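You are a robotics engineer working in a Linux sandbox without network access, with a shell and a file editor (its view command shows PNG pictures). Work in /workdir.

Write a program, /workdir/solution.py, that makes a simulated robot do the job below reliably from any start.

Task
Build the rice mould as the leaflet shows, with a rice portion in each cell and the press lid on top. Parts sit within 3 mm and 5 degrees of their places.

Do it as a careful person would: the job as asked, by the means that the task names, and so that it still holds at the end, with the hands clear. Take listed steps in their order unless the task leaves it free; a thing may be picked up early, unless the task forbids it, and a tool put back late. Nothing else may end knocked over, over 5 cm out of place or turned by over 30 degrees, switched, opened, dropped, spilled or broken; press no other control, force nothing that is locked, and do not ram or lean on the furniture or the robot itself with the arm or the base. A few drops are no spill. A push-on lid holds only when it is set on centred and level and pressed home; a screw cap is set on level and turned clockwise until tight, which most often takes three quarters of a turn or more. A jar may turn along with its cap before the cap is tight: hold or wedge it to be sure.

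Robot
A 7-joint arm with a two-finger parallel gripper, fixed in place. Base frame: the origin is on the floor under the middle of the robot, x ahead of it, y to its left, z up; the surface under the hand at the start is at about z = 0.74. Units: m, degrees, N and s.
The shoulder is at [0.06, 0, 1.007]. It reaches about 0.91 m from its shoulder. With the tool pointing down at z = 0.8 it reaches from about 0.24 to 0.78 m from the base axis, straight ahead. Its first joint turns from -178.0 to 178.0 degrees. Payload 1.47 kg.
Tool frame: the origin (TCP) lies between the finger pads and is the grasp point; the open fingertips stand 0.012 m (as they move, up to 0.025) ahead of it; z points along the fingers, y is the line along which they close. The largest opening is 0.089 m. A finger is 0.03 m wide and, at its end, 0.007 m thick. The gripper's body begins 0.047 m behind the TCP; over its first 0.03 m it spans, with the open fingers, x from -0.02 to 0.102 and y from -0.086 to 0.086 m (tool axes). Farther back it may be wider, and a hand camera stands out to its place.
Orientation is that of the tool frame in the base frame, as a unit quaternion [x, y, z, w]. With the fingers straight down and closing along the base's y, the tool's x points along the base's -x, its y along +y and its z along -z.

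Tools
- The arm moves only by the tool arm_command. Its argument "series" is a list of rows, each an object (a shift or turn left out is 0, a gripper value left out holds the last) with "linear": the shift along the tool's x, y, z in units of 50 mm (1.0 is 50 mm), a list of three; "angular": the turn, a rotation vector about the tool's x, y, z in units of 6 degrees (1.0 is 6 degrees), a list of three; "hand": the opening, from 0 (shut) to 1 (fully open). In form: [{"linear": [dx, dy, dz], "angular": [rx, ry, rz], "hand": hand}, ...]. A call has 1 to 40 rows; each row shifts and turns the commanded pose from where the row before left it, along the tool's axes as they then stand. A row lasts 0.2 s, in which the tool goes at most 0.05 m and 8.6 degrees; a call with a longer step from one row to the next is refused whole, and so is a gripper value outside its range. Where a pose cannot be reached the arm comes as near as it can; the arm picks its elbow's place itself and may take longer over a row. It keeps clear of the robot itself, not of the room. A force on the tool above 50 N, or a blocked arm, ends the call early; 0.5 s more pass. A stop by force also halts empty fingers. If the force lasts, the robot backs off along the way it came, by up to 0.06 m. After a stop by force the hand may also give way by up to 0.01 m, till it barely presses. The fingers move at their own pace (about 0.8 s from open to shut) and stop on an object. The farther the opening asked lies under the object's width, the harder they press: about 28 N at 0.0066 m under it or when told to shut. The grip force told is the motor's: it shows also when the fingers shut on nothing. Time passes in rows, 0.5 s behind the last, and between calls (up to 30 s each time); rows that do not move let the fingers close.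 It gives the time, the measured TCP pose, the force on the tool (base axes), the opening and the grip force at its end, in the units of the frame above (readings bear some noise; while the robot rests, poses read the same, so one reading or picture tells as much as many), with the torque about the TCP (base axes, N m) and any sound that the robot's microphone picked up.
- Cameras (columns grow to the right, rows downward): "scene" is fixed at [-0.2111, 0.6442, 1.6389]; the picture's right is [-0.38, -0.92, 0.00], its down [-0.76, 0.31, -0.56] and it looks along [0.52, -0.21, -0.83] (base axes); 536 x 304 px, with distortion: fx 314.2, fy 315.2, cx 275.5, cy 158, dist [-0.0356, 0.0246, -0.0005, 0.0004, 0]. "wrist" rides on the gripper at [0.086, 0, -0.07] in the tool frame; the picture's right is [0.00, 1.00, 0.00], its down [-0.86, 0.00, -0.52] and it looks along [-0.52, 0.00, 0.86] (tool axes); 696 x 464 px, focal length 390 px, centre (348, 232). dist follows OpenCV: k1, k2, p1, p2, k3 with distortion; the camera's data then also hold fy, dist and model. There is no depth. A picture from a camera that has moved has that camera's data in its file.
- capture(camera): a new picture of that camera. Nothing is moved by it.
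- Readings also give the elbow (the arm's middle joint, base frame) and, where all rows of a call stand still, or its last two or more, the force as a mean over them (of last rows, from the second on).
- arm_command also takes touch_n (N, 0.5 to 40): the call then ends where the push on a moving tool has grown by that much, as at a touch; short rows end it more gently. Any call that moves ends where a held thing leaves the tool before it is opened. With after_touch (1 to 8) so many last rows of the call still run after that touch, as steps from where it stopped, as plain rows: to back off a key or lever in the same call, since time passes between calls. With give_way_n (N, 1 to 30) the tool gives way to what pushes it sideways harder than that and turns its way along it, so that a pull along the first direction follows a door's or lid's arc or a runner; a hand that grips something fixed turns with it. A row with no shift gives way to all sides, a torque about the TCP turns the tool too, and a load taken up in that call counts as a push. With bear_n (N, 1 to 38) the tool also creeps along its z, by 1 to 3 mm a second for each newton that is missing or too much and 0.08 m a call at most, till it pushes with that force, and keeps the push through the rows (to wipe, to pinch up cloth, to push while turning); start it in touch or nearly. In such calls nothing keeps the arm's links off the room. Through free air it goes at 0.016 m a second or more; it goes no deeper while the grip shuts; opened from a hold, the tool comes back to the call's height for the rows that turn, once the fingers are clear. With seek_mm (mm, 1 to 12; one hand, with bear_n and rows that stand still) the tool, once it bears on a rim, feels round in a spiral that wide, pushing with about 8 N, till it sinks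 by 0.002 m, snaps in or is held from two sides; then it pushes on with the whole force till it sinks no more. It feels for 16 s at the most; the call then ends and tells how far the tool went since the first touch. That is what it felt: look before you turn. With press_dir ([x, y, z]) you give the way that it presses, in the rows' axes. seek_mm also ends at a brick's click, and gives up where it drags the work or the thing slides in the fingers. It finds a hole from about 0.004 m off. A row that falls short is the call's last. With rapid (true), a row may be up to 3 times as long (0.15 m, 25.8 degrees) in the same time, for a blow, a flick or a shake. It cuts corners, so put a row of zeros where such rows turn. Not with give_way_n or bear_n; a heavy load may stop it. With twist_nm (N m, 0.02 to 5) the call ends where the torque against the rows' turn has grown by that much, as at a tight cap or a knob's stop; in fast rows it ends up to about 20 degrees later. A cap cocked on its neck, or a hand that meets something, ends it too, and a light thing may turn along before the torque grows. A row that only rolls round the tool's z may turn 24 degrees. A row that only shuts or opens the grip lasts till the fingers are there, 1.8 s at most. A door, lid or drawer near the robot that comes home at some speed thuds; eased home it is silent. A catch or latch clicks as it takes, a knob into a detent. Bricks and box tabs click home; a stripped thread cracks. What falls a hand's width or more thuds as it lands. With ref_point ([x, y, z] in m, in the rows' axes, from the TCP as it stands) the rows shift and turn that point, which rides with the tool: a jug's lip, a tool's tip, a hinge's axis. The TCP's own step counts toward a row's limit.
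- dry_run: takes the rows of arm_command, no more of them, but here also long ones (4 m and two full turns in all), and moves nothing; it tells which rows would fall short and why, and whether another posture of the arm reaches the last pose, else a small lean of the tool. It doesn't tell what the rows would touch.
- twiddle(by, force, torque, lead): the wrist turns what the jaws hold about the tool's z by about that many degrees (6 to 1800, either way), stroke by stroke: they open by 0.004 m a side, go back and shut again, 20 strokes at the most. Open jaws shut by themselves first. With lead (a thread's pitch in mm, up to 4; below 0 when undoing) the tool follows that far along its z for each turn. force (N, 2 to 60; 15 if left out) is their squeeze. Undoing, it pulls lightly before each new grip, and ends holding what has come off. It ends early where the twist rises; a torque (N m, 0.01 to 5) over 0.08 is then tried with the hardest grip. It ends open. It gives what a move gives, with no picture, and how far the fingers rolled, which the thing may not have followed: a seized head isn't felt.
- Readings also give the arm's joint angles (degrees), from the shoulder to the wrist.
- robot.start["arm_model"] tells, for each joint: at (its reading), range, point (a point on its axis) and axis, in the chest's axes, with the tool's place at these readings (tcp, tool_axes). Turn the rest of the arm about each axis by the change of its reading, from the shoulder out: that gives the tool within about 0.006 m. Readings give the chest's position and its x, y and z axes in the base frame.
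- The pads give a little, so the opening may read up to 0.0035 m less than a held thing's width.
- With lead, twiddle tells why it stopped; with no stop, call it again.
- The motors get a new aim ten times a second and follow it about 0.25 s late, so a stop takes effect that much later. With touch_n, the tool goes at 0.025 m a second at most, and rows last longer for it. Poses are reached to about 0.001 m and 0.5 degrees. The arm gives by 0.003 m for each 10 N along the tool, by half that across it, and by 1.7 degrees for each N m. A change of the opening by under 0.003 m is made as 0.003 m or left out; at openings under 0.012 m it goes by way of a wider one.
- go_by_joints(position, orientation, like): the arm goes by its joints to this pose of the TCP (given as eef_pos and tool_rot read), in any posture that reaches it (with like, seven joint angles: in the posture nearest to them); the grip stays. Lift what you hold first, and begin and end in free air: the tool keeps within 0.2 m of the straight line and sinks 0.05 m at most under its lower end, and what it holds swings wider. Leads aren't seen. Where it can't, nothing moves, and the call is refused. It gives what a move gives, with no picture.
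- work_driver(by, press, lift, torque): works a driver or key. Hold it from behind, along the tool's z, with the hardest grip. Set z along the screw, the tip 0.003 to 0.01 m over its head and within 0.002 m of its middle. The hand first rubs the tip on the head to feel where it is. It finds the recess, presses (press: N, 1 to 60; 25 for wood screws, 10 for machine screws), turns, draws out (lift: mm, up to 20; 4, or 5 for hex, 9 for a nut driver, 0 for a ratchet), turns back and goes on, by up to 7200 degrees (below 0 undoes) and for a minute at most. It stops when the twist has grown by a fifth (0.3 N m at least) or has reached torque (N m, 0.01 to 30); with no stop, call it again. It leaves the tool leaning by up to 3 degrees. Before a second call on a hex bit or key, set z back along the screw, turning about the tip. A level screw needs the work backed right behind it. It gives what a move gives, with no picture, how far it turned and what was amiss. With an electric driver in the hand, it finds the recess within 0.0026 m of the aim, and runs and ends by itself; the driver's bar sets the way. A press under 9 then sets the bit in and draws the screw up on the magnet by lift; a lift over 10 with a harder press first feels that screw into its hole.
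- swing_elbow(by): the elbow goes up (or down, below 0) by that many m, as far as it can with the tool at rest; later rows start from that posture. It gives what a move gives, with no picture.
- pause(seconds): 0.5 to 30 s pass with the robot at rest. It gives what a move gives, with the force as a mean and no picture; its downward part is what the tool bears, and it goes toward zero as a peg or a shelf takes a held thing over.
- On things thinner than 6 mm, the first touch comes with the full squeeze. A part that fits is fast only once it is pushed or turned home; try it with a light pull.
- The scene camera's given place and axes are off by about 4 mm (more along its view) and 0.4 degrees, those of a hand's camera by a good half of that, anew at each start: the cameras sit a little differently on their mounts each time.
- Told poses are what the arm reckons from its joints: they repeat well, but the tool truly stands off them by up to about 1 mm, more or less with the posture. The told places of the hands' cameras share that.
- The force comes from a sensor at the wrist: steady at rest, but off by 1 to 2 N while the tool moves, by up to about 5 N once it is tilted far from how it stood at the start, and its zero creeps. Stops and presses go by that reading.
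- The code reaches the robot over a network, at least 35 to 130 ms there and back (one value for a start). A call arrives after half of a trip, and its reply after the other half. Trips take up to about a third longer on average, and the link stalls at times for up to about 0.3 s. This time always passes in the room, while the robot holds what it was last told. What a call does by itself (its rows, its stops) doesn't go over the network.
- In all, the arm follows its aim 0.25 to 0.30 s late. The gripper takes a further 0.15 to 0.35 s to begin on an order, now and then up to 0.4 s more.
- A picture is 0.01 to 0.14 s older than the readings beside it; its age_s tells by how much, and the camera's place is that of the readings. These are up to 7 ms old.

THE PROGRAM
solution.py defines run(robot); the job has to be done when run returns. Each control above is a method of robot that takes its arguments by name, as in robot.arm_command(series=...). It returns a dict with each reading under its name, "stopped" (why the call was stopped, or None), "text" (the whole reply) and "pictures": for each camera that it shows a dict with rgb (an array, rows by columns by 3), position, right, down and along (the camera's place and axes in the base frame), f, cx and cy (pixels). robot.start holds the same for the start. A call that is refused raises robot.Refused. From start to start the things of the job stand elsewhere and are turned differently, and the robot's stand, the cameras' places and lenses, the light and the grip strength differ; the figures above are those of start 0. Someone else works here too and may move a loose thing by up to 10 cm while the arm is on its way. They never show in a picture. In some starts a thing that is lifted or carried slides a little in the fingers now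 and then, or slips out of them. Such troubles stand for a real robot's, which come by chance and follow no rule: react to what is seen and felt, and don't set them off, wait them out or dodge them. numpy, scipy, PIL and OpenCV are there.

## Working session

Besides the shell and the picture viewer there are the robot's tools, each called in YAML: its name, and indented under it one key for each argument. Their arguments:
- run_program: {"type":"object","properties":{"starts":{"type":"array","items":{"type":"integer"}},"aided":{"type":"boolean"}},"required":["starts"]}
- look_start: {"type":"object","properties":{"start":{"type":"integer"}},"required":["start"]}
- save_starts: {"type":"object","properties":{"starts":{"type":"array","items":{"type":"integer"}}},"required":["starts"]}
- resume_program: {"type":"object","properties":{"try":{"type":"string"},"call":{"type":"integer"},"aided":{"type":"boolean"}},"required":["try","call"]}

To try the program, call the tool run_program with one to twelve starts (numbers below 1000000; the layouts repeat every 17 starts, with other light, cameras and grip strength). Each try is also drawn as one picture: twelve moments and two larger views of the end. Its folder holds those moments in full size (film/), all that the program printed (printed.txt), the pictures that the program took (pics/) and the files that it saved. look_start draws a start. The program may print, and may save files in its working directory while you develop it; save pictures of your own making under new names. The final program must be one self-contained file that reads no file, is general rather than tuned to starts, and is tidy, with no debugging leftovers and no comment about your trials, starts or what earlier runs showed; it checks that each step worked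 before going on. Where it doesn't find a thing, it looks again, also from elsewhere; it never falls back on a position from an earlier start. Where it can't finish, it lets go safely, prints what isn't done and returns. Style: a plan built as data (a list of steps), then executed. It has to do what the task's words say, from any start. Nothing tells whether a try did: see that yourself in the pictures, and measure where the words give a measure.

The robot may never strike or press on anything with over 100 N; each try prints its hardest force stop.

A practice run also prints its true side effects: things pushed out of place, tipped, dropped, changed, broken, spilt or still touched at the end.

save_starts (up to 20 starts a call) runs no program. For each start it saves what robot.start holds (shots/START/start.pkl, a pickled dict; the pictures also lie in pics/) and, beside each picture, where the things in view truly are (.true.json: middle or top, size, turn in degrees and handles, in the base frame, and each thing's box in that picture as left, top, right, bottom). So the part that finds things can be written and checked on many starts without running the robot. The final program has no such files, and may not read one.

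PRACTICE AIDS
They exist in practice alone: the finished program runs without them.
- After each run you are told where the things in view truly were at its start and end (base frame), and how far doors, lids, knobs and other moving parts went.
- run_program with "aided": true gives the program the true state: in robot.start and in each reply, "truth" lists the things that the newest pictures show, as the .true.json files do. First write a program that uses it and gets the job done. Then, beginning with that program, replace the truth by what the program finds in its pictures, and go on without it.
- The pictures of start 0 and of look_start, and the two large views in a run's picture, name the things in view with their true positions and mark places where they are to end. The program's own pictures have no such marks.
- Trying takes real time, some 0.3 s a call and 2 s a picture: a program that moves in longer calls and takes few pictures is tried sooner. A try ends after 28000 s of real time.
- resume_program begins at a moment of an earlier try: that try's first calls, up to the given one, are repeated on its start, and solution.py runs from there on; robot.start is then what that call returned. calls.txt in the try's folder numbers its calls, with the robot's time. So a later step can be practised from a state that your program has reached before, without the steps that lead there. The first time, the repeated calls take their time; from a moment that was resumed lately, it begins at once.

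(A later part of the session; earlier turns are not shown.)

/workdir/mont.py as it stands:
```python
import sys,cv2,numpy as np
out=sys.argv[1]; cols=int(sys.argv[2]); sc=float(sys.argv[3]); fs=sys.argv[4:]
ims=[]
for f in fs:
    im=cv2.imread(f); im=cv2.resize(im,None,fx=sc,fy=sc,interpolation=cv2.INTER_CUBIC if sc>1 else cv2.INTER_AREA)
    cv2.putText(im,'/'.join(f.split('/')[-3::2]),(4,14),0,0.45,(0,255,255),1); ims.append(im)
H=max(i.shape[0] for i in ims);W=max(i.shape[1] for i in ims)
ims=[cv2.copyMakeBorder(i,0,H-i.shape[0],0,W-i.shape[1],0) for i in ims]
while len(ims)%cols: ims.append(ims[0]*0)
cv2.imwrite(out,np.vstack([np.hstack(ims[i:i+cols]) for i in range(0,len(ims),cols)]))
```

run_program:
  starts: [148,149,150,151,152,153,154,155,156,157,158,159]

```text
start 148: the program ran to its end; ended at 441 s after 315 calls; force stops 0; side effects: none; picture: runs/041_start148/film.png
truly, at the start (base frame, m): mould base middle [0.513, 0.063, 0.753], turned -95.0 degrees; slotted wall middle [0.637, 0.331, 0.765], turned -97.0 degrees; slotted wall middle [0.585, 0.365, 0.765], turned 90.0 degrees; divider middle [0.396, 0.43, 0.772], turned -57.0 degrees; divider middle [0.416, 0.4, 0.772], turned -57.0 degrees; divider middle [0.436, 0.37, 0.772], turned -57.0 degrees; divider middle [0.456, 0.34, 0.772], turned -57.0 degrees; divider middle [0.476, 0.31, 0.772], turned -57.0 degrees; divider middle [0.495, 0.28, 0.772], turned -57.0 degrees; rice portion middle [0.463, -0.183, 0.76], turned -83.0 degrees; rice portion middle [0.472, -0.252, 0.76], turned -83.0 degrees; rice portion middle [0.481, -0.322, 0.76], turned -83.0 degrees; rice portion middle [0.548, -0.207, 0.76], turned -83.0 degrees; rice portion middle [0.557, -0.276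, 0.76], turned -83.0 degrees; press lid middle [0.71, -0.03, 0.764], turned 90.0 degrees; divider rack middle [0.446, 0.355, 0.751], turned -57.0 degrees
truly, at the end (base frame, m): mould base middle [0.513, 0.063, 0.753], turned -95.0 degrees; slotted wall middle [0.548, 0.06, 0.781], turned -95.0 degrees; slotted wall middle [0.478, 0.066, 0.781], turned 85.0 degrees; divider middle [0.504, -0.052, 0.786], turned -95.0 degrees; press lid middle [0.513, 0.063, 0.824], turned -94.0 degrees; mould leaflet middle [0.877, 0.087, 0.873], turned -89.0 degrees; divider rack middle [0.447, 0.354, 0.751], turned -56.0 degrees; red tray middle [0.512, -0.247, 0.745], turned -83.0 degrees

start 149: the program ran to its end; ended at 464 s after 339 calls; force stops 0; side effects: none; picture: runs/041_start149/film.png
truly, at the start (base frame, m): mould base middle [0.585, 0.058, 0.753], turned -92.0 degrees; slotted wall middle [0.738, 0.395, 0.765], turned -61.0 degrees; slotted wall middle [0.627, 0.375, 0.765], turned 85.0 degrees; divider middle [0.512, 0.432, 0.772], turned -79.0 degrees; divider middle [0.518, 0.396, 0.772], turned -79.0 degrees; divider middle [0.525, 0.361, 0.772], turned -79.0 degrees; divider middle [0.532, 0.325, 0.772], turned -79.0 degrees; divider middle [0.538, 0.29, 0.772], turned -79.0 degrees; divider middle [0.545, 0.255, 0.772], turned -79.0 degrees; rice portion middle [0.494, -0.222, 0.76], turned -81.0 degrees; rice portion middle [0.505, -0.291, 0.76], turned -81.0 degrees; rice portion middle [0.515, -0.36, 0.76], turned -81.0 degrees; rice portion middle [0.581, -0.244, 0.76], turned -81.0 degrees; rice portion middle [0.591, -0.313, 0.76], turned -81.0 degrees; press lid middle [0.739, 0.005, 0.764], turned -100.0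 degrees; divider rack middle [0.528, 0.343, 0.751], turned -79.0 degrees
truly, at the end (base frame, m): mould base middle [0.585, 0.058, 0.753], turned -92.0 degrees; slotted wall middle [0.62, 0.056, 0.781], turned -92.0 degrees; slotted wall middle [0.55, 0.059, 0.781], turned 88.0 degrees; press lid middle [0.585, 0.058, 0.824], turned -92.0 degrees; divider rack middle [0.529, 0.339, 0.751], turned -80.0 degrees; mould leaflet middle [0.979, 0.006, 0.873], turned -90.0 degrees; red tray middle [0.545, -0.285, 0.745], turned -81.0 degrees
divider 2: the divider is not in the fingers

start 150: the program ran to its end; ended at 467 s after 320 calls; force stops 0; side effects: none; picture: runs/041_start150/film.png
truly, at the start (base frame, m): mould base middle [0.6, -0.054, 0.753], turned -79.0 degrees; slotted wall middle [0.741, 0.18, 0.765], turned -98.0 degrees; slotted wall middle [0.636, 0.293, 0.765], turned 86.0 degrees; divider middle [0.538, 0.347, 0.772], turned -87.0 degrees; divider middle [0.54, 0.311, 0.772], turned -87.0 degrees; divider middle [0.542, 0.275, 0.772], turned -87.0 degrees; divider middle [0.544, 0.239, 0.772], turned -87.0 degrees; divider middle [0.546, 0.203, 0.772], turned -87.0 degrees; divider middle [0.548, 0.167, 0.772], turned -87.0 degrees; rice portion middle [0.551, -0.314, 0.76], turned -93.0 degrees; rice portion middle [0.548, -0.384, 0.76], turned -93.0 degrees; rice portion middle [0.544, -0.454, 0.76], turned -93.0 degrees; rice portion middle [0.631, -0.353, 0.76], turned -93.0 degrees; rice portion middle [0.628, -0.422, 0.76], turned -93.0 degrees; press lid middle [0.758, -0.096, 0.764], turned -93.0 degrees; red tray middle [0.589, -0.386, 0.745], turned -93.0 degrees
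truly, at the end (base frame, m): mould base middle [0.6, -0.054, 0.753], turned -79.0 degrees; slotted wall middle [0.566, -0.061, 0.781], turned 101.0 degrees; slotted wall middle [0.634, -0.048, 0.781], turned -79.0 degrees; divider middle [0.578, 0.059, 0.786], turned -79.0 degrees; press lid middle [0.599, -0.054, 0.824], turned -79.0 degrees; mould leaflet middle [0.975, -0.021, 0.873], turned -96.0 degrees; divider rack middle [0.543, 0.257, 0.751], turned -87.0 degrees; red tray middle [0.589, -0.386, 0.745], turned -93.0 degrees

start 151: the program ran to its end; ended at 446 s after 319 calls; force stops 0; side effects: none; picture: runs/041_start151/film.png
truly, at the start (base frame, m): mould base middle [0.593, -0.049, 0.753], turned -79.0 degrees; slotted wall middle [0.807, 0.28, 0.765], turned -97.0 degrees; slotted wall middle [0.667, 0.279, 0.765], turned 91.0 degrees; divider middle [0.582, 0.366, 0.772], turned -102.0 degrees; divider middle [0.575, 0.33, 0.772], turned -102.0 degrees; divider middle [0.568, 0.295, 0.772], turned -102.0 degrees; divider middle [0.56, 0.26, 0.772], turned -102.0 degrees; divider middle [0.553, 0.225, 0.772], turned -102.0 degrees; divider middle [0.546, 0.189, 0.772], turned -102.0 degrees; rice portion middle [0.494, -0.324, 0.76], turned -78.0 degrees; rice portion middle [0.509, -0.392, 0.76], turned -78.0 degrees; rice portion middle [0.524, -0.461, 0.76], turned -78.0 degrees; rice portion middle [0.581, -0.34, 0.76], turned -78.0 degrees; rice portion middle [0.596, -0.409, 0.76], turned -78.0 degrees; press lid middle [0.779, -0.017, 0.764], turned 77.0 degrees; divider rack middle [0.564, 0.278, 0.751], turned -102.0 degrees
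truly, at the end (base frame, m): mould base middle [0.593, -0.049, 0.753], turned -79.0 degrees; slotted wall middle [0.559, -0.057, 0.781], turned 101.0 degrees; slotted wall middle [0.628, -0.043, 0.781], turned -79.0 degrees; divider middle [0.616, -0.162, 0.786], turned -79.0 degrees; press lid middle [0.593, -0.05, 0.824], turned 101.0 degrees; divider rack middle [0.564, 0.276, 0.751], turned -101.0 degrees; red tray middle [0.549, -0.384, 0.745], turned -78.0 degrees; mould leaflet middle [1.01, 0.065, 0.873], turned -83.0 degrees

start 152: the program ran to its end; ended at 483 s after 325 calls; force stops 0; side effects: none; picture: runs/041_start152/film.png
truly, at the start (base frame, m): mould base middle [0.499, -0.044, 0.753], turned 49.0 degrees; slotted wall middle [0.722, 0.261, 0.765], turned -96.0 degrees; slotted wall middle [0.614, 0.292, 0.765], turned 103.0 degrees; divider middle [0.478, 0.347, 0.772], turned -96.0 degrees; divider middle [0.474, 0.312, 0.772], turned -96.0 degrees; divider middle [0.47, 0.276, 0.772], turned -96.0 degrees; divider middle [0.466, 0.24, 0.772], turned -96.0 degrees; divider middle [0.462, 0.204, 0.772], turned -96.0 degrees; divider middle [0.459, 0.168, 0.772], turned -96.0 degrees; rice portion middle [0.543, -0.3, 0.76], turned -105.0 degrees; rice portion middle [0.525, -0.367, 0.76], turned -105.0 degrees; rice portion middle [0.507, -0.435, 0.76], turned -105.0 degrees; rice portion middle [0.613, -0.355, 0.76], turned -105.0 degrees; rice portion middle [0.595, -0.422, 0.76], turned -105.0 degrees; press lid middle [0.766, -0.161, 0.764], turned 96.0 degrees; divider rack middle [0.468, 0.258, 0.751], turned -96.0 degrees
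truly, at the end (base frame, m): mould base middle [0.499, -0.044, 0.753], turned 49.0 degrees; slotted wall middle [0.525, -0.067, 0.781], turned -131.0 degrees; slotted wall middle [0.473, -0.021, 0.781], turned 49.0 degrees; press lid middle [0.5, -0.044, 0.824], turned 49.0 degrees; red tray middle [0.565, -0.378, 0.745], turned -105.0 degrees; divider rack middle [0.468, 0.256, 0.751], turned -96.0 degrees
rice portion 3: the fingers met something on their way to the rice

start 153: the program ran to its end; ended at 576 s after 389 calls; force stops 0; side effects: none; picture: runs/041_start153/film.png
truly, at the start (base frame, m): mould base middle [0.353, 0.315, 0.753], turned -56.0 degrees; slotted wall middle [0.33, 0.713, 0.765], turned -55.0 degrees; slotted wall middle [0.261, 0.631, 0.765], turned 149.0 degrees; divider middle [0.121, 0.64, 0.772], turned -46.0 degrees; divider middle [0.146, 0.614, 0.772], turned -46.0 degrees; divider middle [0.171, 0.588, 0.772], turned -46.0 degrees; divider middle [0.196, 0.562, 0.772], turned -46.0 degrees; divider middle [0.221, 0.536, 0.772], turned -46.0 degrees; divider middle [0.246, 0.51, 0.772], turned -46.0 degrees; rice portion middle [0.645, 0.139, 0.76], turned -18.0 degrees; rice portion middle [0.711, 0.117, 0.76], turned -18.0 degrees; rice portion middle [0.778, 0.096, 0.76], turned -18.0 degrees; rice portion middle [0.703, 0.206, 0.76], turned -18.0 degrees; rice portion middle [0.77, 0.185, 0.76], turned -18.0 degrees; press lid middle [0.536, 0.483, 0.764], turned 118.0 degrees; divider rack middle [0.183, 0.575, 0.751], turned -46.0 degrees
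truly, at the end (base frame, m): mould base middle [0.353, 0.315, 0.753], turned -56.0 degrees; slotted wall middle [0.382, 0.334, 0.781], turned -56.0 degrees; slotted wall middle [0.323, 0.295, 0.781], turned 124.0 degrees; divider middle [0.417, 0.219, 0.786], turned -56.0 degrees; press lid middle [0.353, 0.315, 0.824], turned 124.0 degrees; divider rack middle [0.185, 0.573, 0.751], turned -47.0 degrees
divider 3: the divider is not in the fingers
divider 2: a move was stopped: stopped in row 4: the held thing left the tool; the commanded pose is now the measured one

start 154: the program ran to its end; ended at 448 s after 313 calls; force stops 0; side effects: none; picture: runs/041_start154/film.png
truly, at the start (base frame, m): mould base middle [0.38, 0.035, 0.753], turned -142.0 degrees; slotted wall middle [0.673, 0.37, 0.765], turned -74.0 degrees; slotted wall middle [0.585, 0.39, 0.765], turned 95.0 degrees; divider middle [0.407, 0.403, 0.772], turned -84.0 degrees; divider middle [0.411, 0.367, 0.772], turned -84.0 degrees; divider middle [0.415, 0.332, 0.772], turned -84.0 degrees; divider middle [0.419, 0.296, 0.772], turned -84.0 degrees; divider middle [0.423, 0.26, 0.772], turned -84.0 degrees; divider middle [0.427, 0.224, 0.772], turned -84.0 degrees; rice portion middle [0.587, -0.19, 0.76], turned -124.0 degrees; rice portion middle [0.547, -0.248, 0.76], turned -124.0 degrees; rice portion middle [0.508, -0.305, 0.76], turned -124.0 degrees; rice portion middle [0.635, -0.265, 0.76], turned -124.0 degrees; rice portion middle [0.596, -0.322, 0.76], turned -124.0 degrees; press lid middle [0.628, 0.047, 0.764], turned -104.0 degrees; red tray middle [0.581, -0.271, 0.745], turned -124.0 degrees
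truly, at the end (base frame, m): mould base middle [0.38, 0.035, 0.753], turned -142.0 degrees; slotted wall middle [0.401, 0.007, 0.781], turned -142.0 degrees; slotted wall middle [0.358, 0.063, 0.781], turned 38.0 degrees; press lid middle [0.381, 0.035, 0.824], turned -142.0 degrees; divider rack middle [0.417, 0.313, 0.751], turned -84.0 degrees; red tray middle [0.581, -0.271, 0.745], turned -124.0 degrees

start 155: the program ran to its end; ended at 457 s after 326 calls; force stops 0; side effects: none; picture: runs/041_start155/film.png
truly, at the start (base frame, m): mould base middle [0.534, -0.006, 0.753], turned -73.0 degrees; slotted wall middle [0.775, 0.32, 0.765], turned -91.0 degrees; slotted wall middle [0.66, 0.345, 0.765], turned 85.0 degrees; divider middle [0.561, 0.385, 0.772], turned -101.0 degrees; divider middle [0.554, 0.35, 0.772], turned -101.0 degrees; divider middle [0.547, 0.315, 0.772], turned -101.0 degrees; divider middle [0.54, 0.279, 0.772], turned -101.0 degrees; divider middle [0.533, 0.244, 0.772], turned -101.0 degrees; divider middle [0.526, 0.209, 0.772], turned -101.0 degrees; rice portion middle [0.538, -0.263, 0.76], turned -114.0 degrees; rice portion middle [0.51, -0.327, 0.76], turned -114.0 degrees; rice portion middle [0.481, -0.391, 0.76], turned -114.0 degrees; rice portion middle [0.599, -0.328, 0.76], turned -114.0 degrees; rice portion middle [0.57, -0.392, 0.76], turned -114.0 degrees; press lid middle [0.75, 0.013, 0.764], turned -103.0 degrees; red tray middle [0.547, -0.344, 0.745], turned -114.0 degrees
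truly, at the end (base frame, m): mould base middle [0.534, -0.006, 0.753], turned -73.0 degrees; slotted wall middle [0.5, -0.017, 0.781], turned 107.0 degrees; slotted wall middle [0.567, 0.004, 0.781], turned -73.0 degrees; divider middle [0.5, 0.104, 0.786], turned -73.0 degrees; press lid middle [0.533, -0.006, 0.824], turned 107.0 degrees; divider rack middle [0.543, 0.297, 0.751], turned -101.0 degrees; red tray middle [0.547, -0.344, 0.745], turned -114.0 degrees; mould leaflet middle [0.965, 0.108, 0.873], turned -93.0 degrees
rice portion 5: the rice is not in the fingers

start 156: the program ran to its end; ended at 478 s after 314 calls; force stops 0; side effects: none; picture: runs/041_start156/film.png
truly, at the start (base frame, m): mould base middle [0.493, -0.064, 0.753], turned 10.0 degrees; slotted wall middle [0.716, 0.339, 0.765], turned -90.0 degrees; slotted wall middle [0.615, 0.339, 0.765], turned 74.0 degrees; divider middle [0.457, 0.39, 0.772], turned -77.0 degrees; divider middle [0.466, 0.355, 0.772], turned -77.0 degrees; divider middle [0.474, 0.32, 0.772], turned -77.0 degrees; divider middle [0.482, 0.285, 0.772], turned -77.0 degrees; divider middle [0.491, 0.25, 0.772], turned -77.0 degrees; divider middle [0.499, 0.215, 0.772], turned -77.0 degrees; rice portion middle [0.537, -0.236, 0.76], turned -91.0 degrees; rice portion middle [0.536, -0.306, 0.76], turned -91.0 degrees; rice portion middle [0.535, -0.376, 0.76], turned -91.0 degrees; rice portion middle [0.618, -0.272, 0.76], turned -91.0 degrees; rice portion middle [0.617, -0.342, 0.76], turned -91.0 degrees; press lid middle [0.585, 0.105, 0.764], turned -10.0 degrees; red tray middle [0.577, -0.307, 0.745], turned -91.0 degrees
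truly, at the end (base frame, m): mould base middle [0.493, -0.064, 0.753], turned 10.0 degrees; slotted wall middle [0.499, -0.099, 0.781], turned -170.0 degrees; slotted wall middle [0.487, -0.03, 0.781], turned 9.0 degrees; press lid middle [0.494, -0.064, 0.824], turned 10.0 degrees; red tray middle [0.577, -0.307, 0.745], turned -91.0 degrees

start 157: the program ran to its end; ended at 519 s after 349 calls; force stops 0; side effects: none; picture: runs/041_start157/film.png
truly, at the start (base frame, m): mould base middle [0.433, 0.116, 0.753], turned 175.0 degrees; slotted wall middle [0.683, 0.365, 0.765], turned -113.0 degrees; slotted wall middle [0.575, 0.341, 0.765], turned 91.0 degrees; divider middle [0.495, 0.478, 0.772], turned -109.0 degrees; divider middle [0.483, 0.444, 0.772], turned -109.0 degrees; divider middle [0.471, 0.41, 0.772], turned -109.0 degrees; divider middle [0.46, 0.376, 0.772], turned -109.0 degrees; divider middle [0.448, 0.342, 0.772], turned -109.0 degrees; divider middle [0.436, 0.308, 0.772], turned -109.0 degrees; rice portion middle [0.538, -0.165, 0.76], turned -86.0 degrees; rice portion middle [0.543, -0.234, 0.76], turned -86.0 degrees; rice portion middle [0.548, -0.304, 0.76], turned -86.0 degrees; rice portion middle [0.622, -0.193, 0.76], turned -86.0 degrees; rice portion middle [0.627, -0.263, 0.76], turned -86.0 degrees; press lid middle [0.682, 0.059, 0.764], turned -79.0 degrees; divider rack middle [0.466, 0.393, 0.751], turned -109.0 degrees
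truly, at the end (base frame, m): mould base middle [0.433, 0.116, 0.753], turned 175.0 degrees; slotted wall middle [0.43, 0.081, 0.781], turned 175.0 degrees; slotted wall middle [0.436, 0.151, 0.781], turned -5.0 degrees; press lid middle [0.433, 0.116, 0.824], turned -5.0 degrees; divider rack middle [0.465, 0.392, 0.751], turned -108.0 degrees
divider 6: the divider is not in the fingers

start 158: the program ran to its end; ended at 466 s after 311 calls; force stops 0; side effects: none; picture: runs/041_start158/film.png
truly, at the start (base frame, m): mould base middle [0.46, 0.059, 0.753], turned -94.0 degrees; slotted wall middle [0.593, 0.335, 0.765], turned -87.0 degrees; slotted wall middle [0.659, 0.336, 0.765], turned 76.0 degrees; divider middle [0.348, 0.458, 0.772], turned -82.0 degrees; divider middle [0.353, 0.422, 0.772], turned -82.0 degrees; divider middle [0.358, 0.386, 0.772], turned -82.0 degrees; divider middle [0.363, 0.351, 0.772], turned -82.0 degrees; divider middle [0.368, 0.315, 0.772], turned -82.0 degrees; divider middle [0.373, 0.279, 0.772], turned -82.0 degrees; rice portion middle [0.389, -0.196, 0.76], turned -87.0 degrees; rice portion middle [0.393, -0.266, 0.76], turned -87.0 degrees; rice portion middle [0.396, -0.336, 0.76], turned -87.0 degrees; rice portion middle [0.473, -0.227, 0.76], turned -87.0 degrees; rice portion middle [0.476, -0.297, 0.76], turned -87.0 degrees; press lid middle [0.616, -0.055, 0.764], turned -79.0 degrees; divider rack middle [0.36, 0.369, 0.751], turned -82.0 degrees
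truly, at the end (base frame, m): mould base middle [0.46, 0.059, 0.753], turned -94.0 degrees; slotted wall middle [0.495, 0.056, 0.781], turned -94.0 degrees; slotted wall middle [0.425, 0.061, 0.781], turned 86.0 degrees; divider middle [0.452, -0.056, 0.786], turned -94.0 degrees; press lid middle [0.461, 0.059, 0.824], turned 86.0 degrees; red tray middle [0.434, -0.264, 0.745], turned -87.0 degrees; divider rack middle [0.361, 0.366, 0.751], turned -83.0 degrees; mould leaflet middle [0.879, -0.043, 0.873], turned -83.0 degrees

start 159: the program ran to its end; ended at 491 s after 327 calls; force stops 0; side effects: none; picture: runs/041_start159/film.png
truly, at the start (base frame, m): mould base middle [0.534, 0.026, 0.753], turned -22.0 degrees; slotted wall middle [0.853, 0.356, 0.765], turned -112.0 degrees; slotted wall middle [0.735, 0.375, 0.765], turned 89.0 degrees; divider middle [0.602, 0.425, 0.772], turned -127.0 degrees; divider middle [0.58, 0.396, 0.772], turned -127.0 degrees; divider middle [0.559, 0.367, 0.772], turned -127.0 degrees; divider middle [0.538, 0.338, 0.772], turned -127.0 degrees; divider middle [0.516, 0.309, 0.772], turned -127.0 degrees; divider middle [0.495, 0.28, 0.772], turned -127.0 degrees; rice portion middle [0.667, -0.174, 0.76], turned -110.0 degrees; rice portion middle [0.642, -0.24, 0.76], turned -110.0 degrees; rice portion middle [0.618, -0.305, 0.76], turned -110.0 degrees; rice portion middle [0.731, -0.235, 0.76], turned -110.0 degrees; rice portion middle [0.707, -0.301, 0.76], turned -110.0 degrees; press lid middle [0.785, 0.081, 0.764], turned -82.0 degrees
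truly, at the end (base frame, m): mould base middle [0.534, 0.026, 0.753], turned -22.0 degrees; slotted wall middle [0.548, 0.058, 0.781], turned -22.0 degrees; press lid middle [0.534, 0.026, 0.824], turned -22.0 degrees; divider rack middle [0.547, 0.351, 0.751], turned -127.0 degrees; red tray middle [0.681, -0.254, 0.745], turned -110.0 degrees
```

```bash
cd /workdir && A=""; B=""; for s in 148 149 150 151 152 153 154 155 156 157 158 159; do A="$A $(ls runs/041_start$s/pics/*_wrist.png | tail -2 | head -1)"; B="$B $(ls runs/041_start$s/pics/*_wrist.png | tail -1)"; done; python mont.py m_a.png 3 0.75 $A; python mont.py m_b.png 4 0.55 $B; ls -la m_a.png m_b.png
```

```text
-rw-r--r-- 1 agent agent 3012103 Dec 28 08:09 m_a.png
-rw-r--r-- 1 agent agent 1460557 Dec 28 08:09 m_b.png
```

View /workdir/m_a.png

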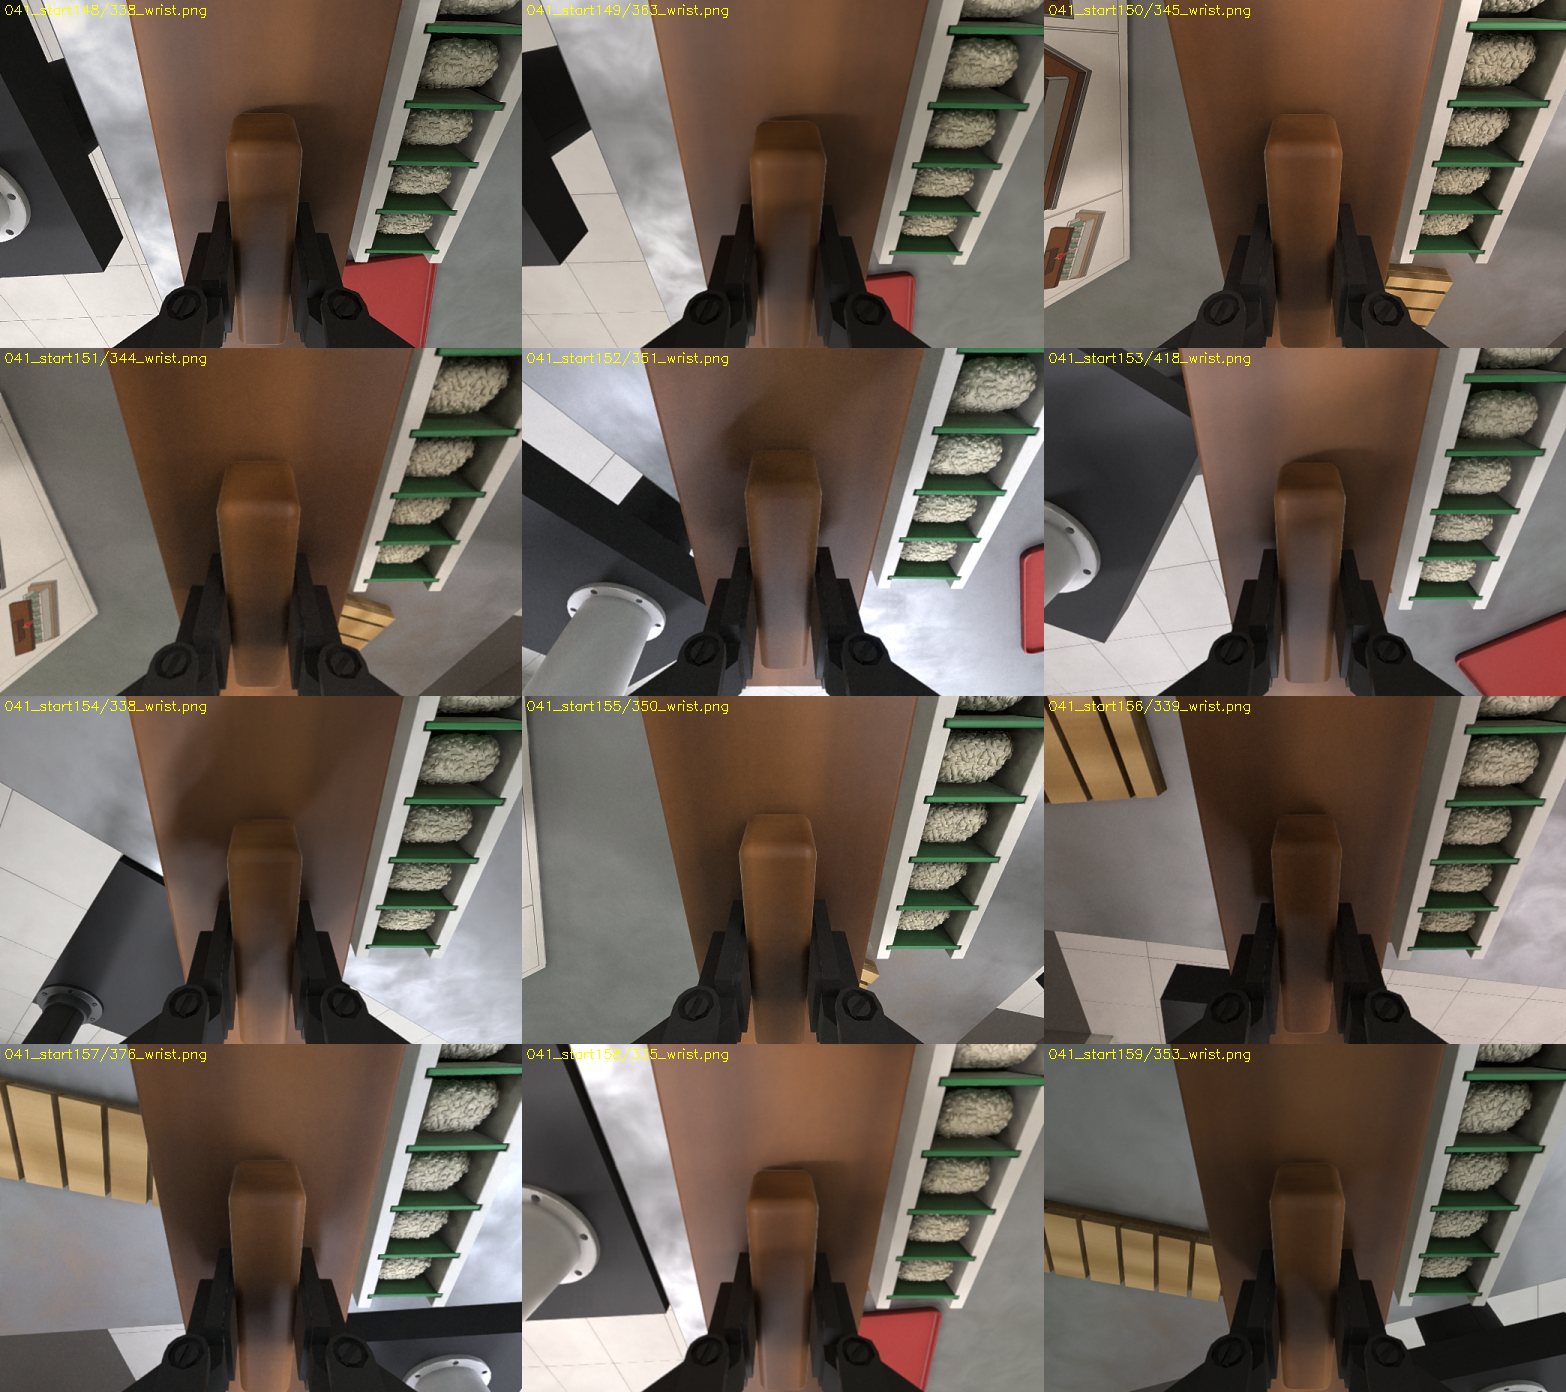

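View /workdir/m_b.png

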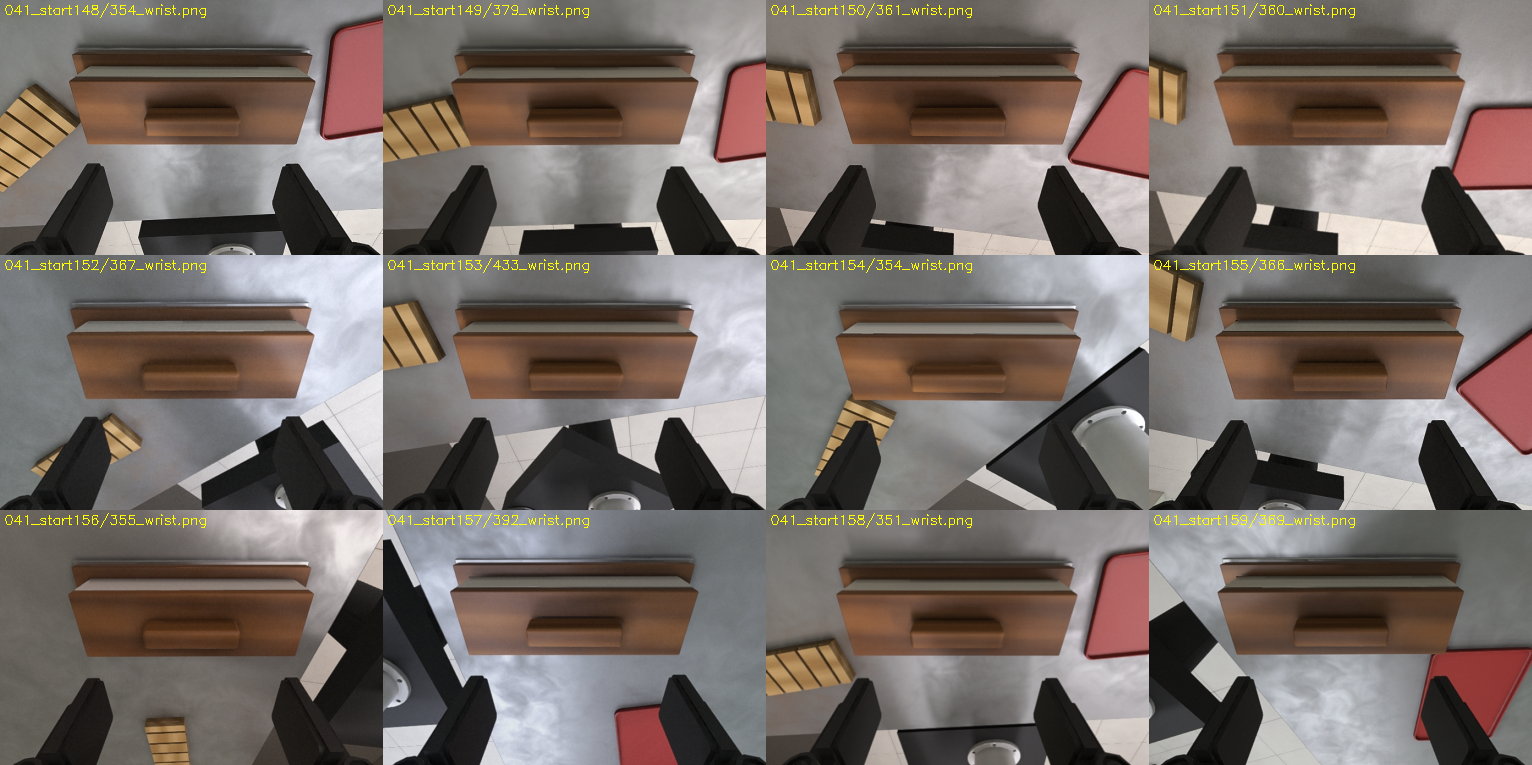

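run_program:
  starts: [160,161,162,163,164,165,166,167,168,169,170,171]

```text
start 160: the program ran to its end; ended at 516 s after 340 calls; force stops 0; side effects: none; picture: runs/042_start160/film.png
truly, at the start (base frame, m): mould base middle [0.59, 0.057, 0.753], turned 12.0 degrees; slotted wall middle [0.632, 0.408, 0.765], turned -84.0 degrees; slotted wall middle [0.587, 0.359, 0.765], turned 92.0 degrees; divider middle [0.509, 0.46, 0.772], turned -107.0 degrees; divider middle [0.498, 0.425, 0.772], turned -107.0 degrees; divider middle [0.488, 0.391, 0.772], turned -107.0 degrees; divider middle [0.477, 0.356, 0.772], turned -107.0 degrees; divider middle [0.466, 0.322, 0.772], turned -107.0 degrees; divider middle [0.455, 0.288, 0.772], turned -107.0 degrees; rice portion middle [0.516, -0.163, 0.76], turned -63.0 degrees; rice portion middle [0.547, -0.226, 0.76], turned -63.0 degrees; rice portion middle [0.578, -0.289, 0.76], turned -63.0 degrees; rice portion middle [0.605, -0.158, 0.76], turned -63.0 degrees; rice portion middle [0.636, -0.221, 0.76], turned -63.0 degrees; press lid middle [0.723, 0.342, 0.764], turned 84.0 degrees; divider rack middle [0.482, 0.374, 0.751], turned -107.0 degrees
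truly, at the end (base frame, m): mould base middle [0.59, 0.057, 0.753], turned 12.0 degrees; slotted wall middle [0.597, 0.023, 0.781], turned -168.0 degrees; slotted wall middle [0.582, 0.091, 0.781], turned 12.0 degrees; divider middle [0.477, 0.033, 0.786], turned -168.0 degrees; press lid middle [0.59, 0.057, 0.824], turned 12.0 degrees; red tray middle [0.584, -0.208, 0.745], turned -63.0 degrees; mould leaflet middle [0.916, 0.017, 0.873], turned -92.0 degrees; divider rack middle [0.481, 0.37, 0.751], turned -108.0 degrees
press lid: the lid is not in the fingers

start 161: the program ran to its end; ended at 490 s after 350 calls; force stops 0; side effects: none; picture: runs/042_start161/film.png
truly, at the start (base frame, m): mould base middle [0.392, -0.055, 0.753], turned 65.0 degrees; slotted wall middle [0.625, 0.248, 0.765], turned -93.0 degrees; slotted wall middle [0.582, 0.275, 0.765], turned 90.0 degrees; divider middle [0.435, 0.326, 0.772], turned -88.0 degrees; divider middle [0.437, 0.29, 0.772], turned -88.0 degrees; divider middle [0.438, 0.254, 0.772], turned -88.0 degrees; divider middle [0.439, 0.218, 0.772], turned -88.0 degrees; divider middle [0.441, 0.182, 0.772], turned -88.0 degrees; divider middle [0.442, 0.146, 0.772], turned -88.0 degrees; rice portion middle [0.415, -0.308, 0.76], turned -103.0 degrees; rice portion middle [0.399, -0.377, 0.76], turned -103.0 degrees; rice portion middle [0.382, -0.445, 0.76], turned -103.0 degrees; rice portion middle [0.486, -0.362, 0.76], turned -103.0 degrees; rice portion middle [0.47, -0.43, 0.76], turned -103.0 degrees; press lid middle [0.608, -0.087, 0.764], turned -107.0 degrees; divider rack middle [0.439, 0.236, 0.751], turned -88.0 degrees
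truly, at the end (base frame, m): mould base middle [0.392, -0.055, 0.753], turned 65.0 degrees; slotted wall middle [0.424, -0.07, 0.781], turned -115.0 degrees; slotted wall middle [0.36, -0.04, 0.781], turned 65.0 degrees; divider middle [0.343, -0.159, 0.786], turned -115.0 degrees; press lid middle [0.392, -0.055, 0.824], turned -115.0 degrees; divider rack middle [0.439, 0.234, 0.751], turned -88.0 degrees; red tray middle [0.438, -0.386, 0.745], turned -103.0 degrees
rice portion 5: the rice is not where it was

start 162: the program ran to its end; ended at 513 s after 353 calls; force stops 0; side effects: none; picture: runs/042_start162/film.png
truly, at the start (base frame, m): mould base middle [0.671, -0.049, 0.753], turned -100.0 degrees; slotted wall middle [0.893, 0.226, 0.765], turned -88.0 degrees; slotted wall middle [0.811, 0.294, 0.765], turned 68.0 degrees; divider middle [0.662, 0.341, 0.772], turned -96.0 degrees; divider middle [0.659, 0.305, 0.772], turned -96.0 degrees; divider middle [0.655, 0.269, 0.772], turned -96.0 degrees; divider middle [0.651, 0.234, 0.772], turned -96.0 degrees; divider middle [0.647, 0.198, 0.772], turned -96.0 degrees; divider middle [0.644, 0.162, 0.772], turned -96.0 degrees; rice portion middle [0.545, -0.293, 0.76], turned -87.0 degrees; rice portion middle [0.548, -0.363, 0.76], turned -87.0 degrees; rice portion middle [0.552, -0.433, 0.76], turned -87.0 degrees; rice portion middle [0.628, -0.324, 0.76], turned -87.0 degrees; rice portion middle [0.632, -0.394, 0.76], turned -87.0 degrees; press lid middle [0.86, -0.074, 0.764], turned -95.0 degrees; divider rack middle [0.653, 0.251, 0.751], turned -96.0 degrees
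truly, at the end (base frame, m): mould base middle [0.671, -0.049, 0.753], turned -100.0 degrees; slotted wall middle [0.637, -0.043, 0.781], turned 80.0 degrees; slotted wall middle [0.706, -0.056, 0.781], turned -100.0 degrees; divider middle [0.651, -0.162, 0.786], turned -100.0 degrees; press lid middle [0.671, -0.049, 0.824], turned 80.0 degrees; divider rack middle [0.653, 0.251, 0.751], turned -96.0 degrees; red tray middle [0.589, -0.361, 0.745], turned -87.0 degrees; mould leaflet middle [1.071, -0.155, 0.873], turned -87.0 degrees

start 163: the program ran to its end; ended at 504 s after 320 calls; force stops 0; side effects: none; picture: runs/042_start163/film.png
truly, at the start (base frame, m): mould base middle [0.526, -0.09, 0.753], turned -50.0 degrees; slotted wall middle [0.766, 0.162, 0.765], turned -93.0 degrees; slotted wall middle [0.718, 0.193, 0.765], turned 88.0 degrees; divider middle [0.512, 0.285, 0.772], turned -61.0 degrees; divider middle [0.53, 0.253, 0.772], turned -61.0 degrees; divider middle [0.548, 0.222, 0.772], turned -61.0 degrees; divider middle [0.565, 0.19, 0.772], turned -61.0 degrees; divider middle [0.583, 0.159, 0.772], turned -61.0 degrees; divider middle [0.601, 0.128, 0.772], turned -61.0 degrees; rice portion middle [0.555, -0.38, 0.76], turned -74.0 degrees; rice portion middle [0.575, -0.448, 0.76], turned -74.0 degrees; rice portion middle [0.594, -0.515, 0.76], turned -74.0 degrees; rice portion middle [0.644, -0.391, 0.76], turned -74.0 degrees; rice portion middle [0.663, -0.458, 0.76], turned -74.0 degrees; press lid middle [0.815, -0.126, 0.764], turned -101.0 degrees; divider rack middle [0.556, 0.206, 0.751], turned -61.0 degrees
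truly, at the end (base frame, m): mould base middle [0.526, -0.09, 0.753], turned -50.0 degrees; slotted wall middle [0.5, -0.113, 0.781], turned 130.0 degrees; slotted wall middle [0.553, -0.068, 0.781], turned -50.0 degrees; press lid middle [0.526, -0.092, 0.824], turned 130.0 degrees; divider rack middle [0.556, 0.206, 0.751], turned -61.0 degrees; red tray middle [0.614, -0.436, 0.745], turned -74.0 degrees

start 164: the program ran to its end; ended at 482 s after 318 calls; force stops 0; side effects: none; picture: runs/042_start164/film.png
truly, at the start (base frame, m): mould base middle [0.487, -0.025, 0.753], turned -175.0 degrees; slotted wall middle [0.708, 0.245, 0.765], turned -85.0 degrees; slotted wall middle [0.654, 0.198, 0.765], turned 85.0 degrees; divider middle [0.554, 0.3, 0.772], turned -107.0 degrees; divider middle [0.544, 0.266, 0.772], turned -107.0 degrees; divider middle [0.533, 0.231, 0.772], turned -107.0 degrees; divider middle [0.523, 0.197, 0.772], turned -107.0 degrees; divider middle [0.513, 0.162, 0.772], turned -107.0 degrees; divider middle [0.503, 0.128, 0.772], turned -107.0 degrees; rice portion middle [0.588, -0.328, 0.76], turned -92.0 degrees; rice portion middle [0.586, -0.398, 0.76], turned -92.0 degrees; rice portion middle [0.584, -0.468, 0.76], turned -92.0 degrees; rice portion middle [0.669, -0.365, 0.76], turned -92.0 degrees; rice portion middle [0.667, -0.435, 0.76], turned -92.0 degrees; press lid middle [0.751, -0.095, 0.764], turned -111.0 degrees; divider rack middle [0.528, 0.214, 0.751], turned -107.0 degrees
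truly, at the end (base frame, m): mould base middle [0.487, -0.025, 0.753], turned -175.0 degrees; slotted wall middle [0.49, -0.06, 0.781], turned -175.0 degrees; press lid middle [0.488, -0.026, 0.824], turned -175.0 degrees; divider rack middle [0.527, 0.211, 0.751], turned -106.0 degrees; red tray middle [0.627, -0.399, 0.745], turned -92.0 degrees

start 165: the program ran to its end; ended at 434 s after 312 calls; force stops 0; side effects: none; picture: runs/042_start165/film.png
truly, at the start (base frame, m): mould base middle [0.513, 0.063, 0.753], turned -95.0 degrees; slotted wall middle [0.637, 0.331, 0.765], turned -97.0 degrees; slotted wall middle [0.585, 0.365, 0.765], turned 90.0 degrees; divider middle [0.396, 0.43, 0.772], turned -57.0 degrees; divider middle [0.416, 0.4, 0.772], turned -57.0 degrees; divider middle [0.436, 0.37, 0.772], turned -57.0 degrees; divider middle [0.456, 0.34, 0.772], turned -57.0 degrees; divider middle [0.476, 0.31, 0.772], turned -57.0 degrees; divider middle [0.495, 0.28, 0.772], turned -57.0 degrees; rice portion middle [0.463, -0.183, 0.76], turned -83.0 degrees; rice portion middle [0.472, -0.252, 0.76], turned -83.0 degrees; rice portion middle [0.481, -0.322, 0.76], turned -83.0 degrees; rice portion middle [0.548, -0.207, 0.76], turned -83.0 degrees; rice portion middle [0.557, -0.276, 0.76], turned -83.0 degrees; press lid middle [0.71, -0.03, 0.764], turned 90.0 degrees; divider rack middle [0.446, 0.355, 0.751], turned -57.0 degrees
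truly, at the end (base frame, m): mould base middle [0.513, 0.063, 0.753], turned -95.0 degrees; slotted wall middle [0.548, 0.06, 0.781], turned -95.0 degrees; slotted wall middle [0.478, 0.065, 0.781], turned 85.0 degrees; divider middle [0.504, -0.052, 0.786], turned -95.0 degrees; press lid middle [0.512, 0.063, 0.824], turned -95.0 degrees; mould leaflet middle [0.877, 0.087, 0.873], turned -89.0 degrees; divider rack middle [0.447, 0.353, 0.751], turned -56.0 degrees; red tray middle [0.512, -0.247, 0.745], turned -83.0 degrees

start 166: the program ran to its end; ended at 457 s after 315 calls; force stops 0; side effects: none; picture: runs/042_start166/film.png
truly, at the start (base frame, m): mould base middle [0.585, 0.058, 0.753], turned -92.0 degrees; slotted wall middle [0.738, 0.395, 0.765], turned -61.0 degrees; slotted wall middle [0.627, 0.375, 0.765], turned 85.0 degrees; divider middle [0.512, 0.432, 0.772], turned -79.0 degrees; divider middle [0.518, 0.396, 0.772], turned -79.0 degrees; divider middle [0.525, 0.361, 0.772], turned -79.0 degrees; divider middle [0.532, 0.325, 0.772], turned -79.0 degrees; divider middle [0.538, 0.29, 0.772], turned -79.0 degrees; divider middle [0.545, 0.255, 0.772], turned -79.0 degrees; rice portion middle [0.494, -0.222, 0.76], turned -81.0 degrees; rice portion middle [0.505, -0.291, 0.76], turned -81.0 degrees; rice portion middle [0.515, -0.36, 0.76], turned -81.0 degrees; rice portion middle [0.581, -0.244, 0.76], turned -81.0 degrees; rice portion middle [0.591, -0.313, 0.76], turned -81.0 degrees; press lid middle [0.739, 0.005, 0.764], turned -100.0 degrees; red tray middle [0.545, -0.285, 0.745], turned -81.0 degrees
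truly, at the end (base frame, m): mould base middle [0.585, 0.058, 0.753], turned -92.0 degrees; slotted wall middle [0.62, 0.056, 0.781], turned -92.0 degrees; slotted wall middle [0.55, 0.059, 0.781], turned 88.0 degrees; divider middle [0.59, 0.173, 0.786], turned -92.0 degrees; press lid middle [0.586, 0.058, 0.824], turned -93.0 degrees; divider rack middle [0.529, 0.343, 0.751], turned -80.0 degrees; mould leaflet middle [0.979, 0.006, 0.873], turned -90.0 degrees; red tray middle [0.545, -0.285, 0.745], turned -81.0 degrees

start 167: the program ran to its end; ended at 438 s after 317 calls; force stops 0; side effects: none; picture: runs/042_start167/film.png
truly, at the start (base frame, m): mould base middle [0.6, -0.054, 0.753], turned -79.0 degrees; slotted wall middle [0.741, 0.18, 0.765], turned -98.0 degrees; slotted wall middle [0.636, 0.293, 0.765], turned 86.0 degrees; divider middle [0.538, 0.347, 0.772], turned -87.0 degrees; divider middle [0.54, 0.311, 0.772], turned -87.0 degrees; divider middle [0.542, 0.275, 0.772], turned -87.0 degrees; divider middle [0.544, 0.239, 0.772], turned -87.0 degrees; divider middle [0.546, 0.203, 0.772], turned -87.0 degrees; divider middle [0.548, 0.167, 0.772], turned -87.0 degrees; rice portion middle [0.551, -0.314, 0.76], turned -93.0 degrees; rice portion middle [0.548, -0.384, 0.76], turned -93.0 degrees; rice portion middle [0.544, -0.454, 0.76], turned -93.0 degrees; rice portion middle [0.631, -0.353, 0.76], turned -93.0 degrees; rice portion middle [0.628, -0.422, 0.76], turned -93.0 degrees; press lid middle [0.758, -0.096, 0.764], turned -93.0 degrees; red tray middle [0.589, -0.386, 0.745], turned -93.0 degrees
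truly, at the end (base frame, m): mould base middle [0.6, -0.054, 0.753], turned -79.0 degrees; slotted wall middle [0.565, -0.061, 0.781], turned 101.0 degrees; slotted wall middle [0.634, -0.048, 0.781], turned -79.0 degrees; divider middle [0.578, 0.059, 0.786], turned -79.0 degrees; press lid middle [0.6, -0.054, 0.824], turned -79.0 degrees; mould leaflet middle [0.975, -0.021, 0.873], turned -96.0 degrees; divider rack middle [0.543, 0.254, 0.751], turned -87.0 degrees; red tray middle [0.589, -0.386, 0.745], turned -93.0 degrees

start 168: the program ran to its end; ended at 467 s after 321 calls; force stops 0; side effects: none; picture: runs/042_start168/film.png
truly, at the start (base frame, m): mould base middle [0.593, -0.049, 0.753], turned -79.0 degrees; slotted wall middle [0.807, 0.28, 0.765], turned -97.0 degrees; slotted wall middle [0.667, 0.279, 0.765], turned 91.0 degrees; divider middle [0.582, 0.366, 0.772], turned -102.0 degrees; divider middle [0.575, 0.33, 0.772], turned -102.0 degrees; divider middle [0.568, 0.295, 0.772], turned -102.0 degrees; divider middle [0.56, 0.26, 0.772], turned -102.0 degrees; divider middle [0.553, 0.225, 0.772], turned -102.0 degrees; divider middle [0.546, 0.189, 0.772], turned -102.0 degrees; rice portion middle [0.494, -0.324, 0.76], turned -78.0 degrees; rice portion middle [0.509, -0.392, 0.76], turned -78.0 degrees; rice portion middle [0.524, -0.461, 0.76], turned -78.0 degrees; rice portion middle [0.581, -0.34, 0.76], turned -78.0 degrees; rice portion middle [0.596, -0.409, 0.76], turned -78.0 degrees; press lid middle [0.779, -0.017, 0.764], turned 77.0 degrees; divider rack middle [0.564, 0.278, 0.751], turned -102.0 degrees
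truly, at the end (base frame, m): mould base middle [0.593, -0.049, 0.753], turned -79.0 degrees; slotted wall middle [0.559, -0.057, 0.781], turned 101.0 degrees; slotted wall middle [0.628, -0.043, 0.781], turned -79.0 degrees; divider middle [0.57, 0.063, 0.786], turned -79.0 degrees; press lid middle [0.593, -0.05, 0.824], turned 101.0 degrees; divider rack middle [0.564, 0.277, 0.751], turned -102.0 degrees; red tray middle [0.549, -0.384, 0.745], turned -78.0 degrees; mould leaflet middle [1.01, 0.065, 0.873], turned -83.0 degrees

start 169: the program ran to its end; ended at 542 s after 362 calls; force stops 0; side effects: none; picture: runs/042_start169/film.png
truly, at the start (base frame, m): mould base middle [0.499, -0.044, 0.753], turned 49.0 degrees; slotted wall middle [0.722, 0.261, 0.765], turned -96.0 degrees; slotted wall middle [0.614, 0.292, 0.765], turned 103.0 degrees; divider middle [0.478, 0.347, 0.772], turned -96.0 degrees; divider middle [0.474, 0.312, 0.772], turned -96.0 degrees; divider middle [0.47, 0.276, 0.772], turned -96.0 degrees; divider middle [0.466, 0.24, 0.772], turned -96.0 degrees; divider middle [0.462, 0.204, 0.772], turned -96.0 degrees; divider middle [0.459, 0.168, 0.772], turned -96.0 degrees; rice portion middle [0.543, -0.3, 0.76], turned -105.0 degrees; rice portion middle [0.525, -0.367, 0.76], turned -105.0 degrees; rice portion middle [0.507, -0.435, 0.76], turned -105.0 degrees; rice portion middle [0.613, -0.355, 0.76], turned -105.0 degrees; rice portion middle [0.595, -0.422, 0.76], turned -105.0 degrees; press lid middle [0.766, -0.161, 0.764], turned 96.0 degrees; divider rack middle [0.468, 0.258, 0.751], turned -96.0 degrees
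truly, at the end (base frame, m): mould base middle [0.499, -0.044, 0.753], turned 49.0 degrees; slotted wall middle [0.525, -0.067, 0.781], turned -131.0 degrees; slotted wall middle [0.472, -0.021, 0.781], turned 49.0 degrees; divider middle [0.422, -0.13, 0.786], turned -131.0 degrees; press lid middle [0.499, -0.044, 0.824], turned 49.0 degrees; divider rack middle [0.467, 0.248, 0.751], turned -95.0 degrees; red tray middle [0.565, -0.378, 0.745], turned -105.0 degrees
divider 1: the divider is not in the fingers
rice portion 1: a move was stopped: the held thing left the tool; the commanded pose is now the measured one
rice portion 3: the rice is not in the fingers

start 170: the program ran to its end; ended at 473 s after 319 calls; force stops 0; side effects: none; picture: runs/042_start170/film.png
truly, at the start (base frame, m): mould base middle [0.352, 0.315, 0.753], turned -56.0 degrees; slotted wall middle [0.33, 0.713, 0.765], turned -55.0 degrees; slotted wall middle [0.261, 0.631, 0.765], turned 149.0 degrees; divider middle [0.121, 0.64, 0.772], turned -46.0 degrees; divider middle [0.146, 0.614, 0.772], turned -46.0 degrees; divider middle [0.171, 0.588, 0.772], turned -46.0 degrees; divider middle [0.196, 0.562, 0.772], turned -46.0 degrees; divider middle [0.221, 0.536, 0.772], turned -46.0 degrees; divider middle [0.246, 0.51, 0.772], turned -46.0 degrees; rice portion middle [0.645, 0.139, 0.76], turned -18.0 degrees; rice portion middle [0.711, 0.118, 0.76], turned -18.0 degrees; rice portion middle [0.778, 0.096, 0.76], turned -18.0 degrees; rice portion middle [0.703, 0.206, 0.76], turned -18.0 degrees; rice portion middle [0.77, 0.185, 0.76], turned -18.0 degrees; press lid middle [0.536, 0.483, 0.764], turned 118.0 degrees; divider rack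 middle [0.183, 0.575, 0.751], turned -46.0 degrees
truly, at the end (base frame, m): mould base middle [0.352, 0.315, 0.753], turned -56.0 degrees; slotted wall middle [0.382, 0.334, 0.781], turned -56.0 degrees; slotted wall middle [0.323, 0.295, 0.781], turned 124.0 degrees; divider middle [0.417, 0.22, 0.786], turned -56.0 degrees; press lid middle [0.352, 0.316, 0.824], turned 124.0 degrees; divider rack middle [0.184, 0.574, 0.751], turned -46.0 degrees

start 171: the program ran to its end; ended at 464 s after 326 calls; force stops 0; side effects: none; picture: runs/042_start171/film.png
truly, at the start (base frame, m): mould base middle [0.38, 0.035, 0.753], turned -142.0 degrees; slotted wall middle [0.673, 0.37, 0.765], turned -74.0 degrees; slotted wall middle [0.585, 0.39, 0.765], turned 95.0 degrees; divider middle [0.407, 0.403, 0.772], turned -84.0 degrees; divider middle [0.411, 0.367, 0.772], turned -84.0 degrees; divider middle [0.415, 0.332, 0.772], turned -84.0 degrees; divider middle [0.419, 0.296, 0.772], turned -84.0 degrees; divider middle [0.423, 0.26, 0.772], turned -84.0 degrees; divider middle [0.427, 0.224, 0.772], turned -84.0 degrees; rice portion middle [0.587, -0.19, 0.76], turned -124.0 degrees; rice portion middle [0.547, -0.248, 0.76], turned -124.0 degrees; rice portion middle [0.508, -0.305, 0.76], turned -124.0 degrees; rice portion middle [0.635, -0.265, 0.76], turned -124.0 degrees; rice portion middle [0.596, -0.322, 0.76], turned -124.0 degrees; press lid middle [0.628, 0.047, 0.764], turned -104.0 degrees; divider rack middle [0.417, 0.314, 0.751], turned -84.0 degrees
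truly, at the end (base frame, m): mould base middle [0.38, 0.035, 0.753], turned -142.0 degrees; slotted wall middle [0.401, 0.007, 0.781], turned -142.0 degrees; slotted wall middle [0.358, 0.062, 0.781], turned 38.0 degrees; divider middle [0.289, -0.037, 0.786], turned -142.0 degrees; press lid middle [0.38, 0.035, 0.824], turned -142.0 degrees; divider rack middle [0.417, 0.312, 0.751], turned -84.0 degrees; red tray middle [0.581, -0.271, 0.745], turned -124.0 degrees
rice portion 3: the rice is not in the fingers
```

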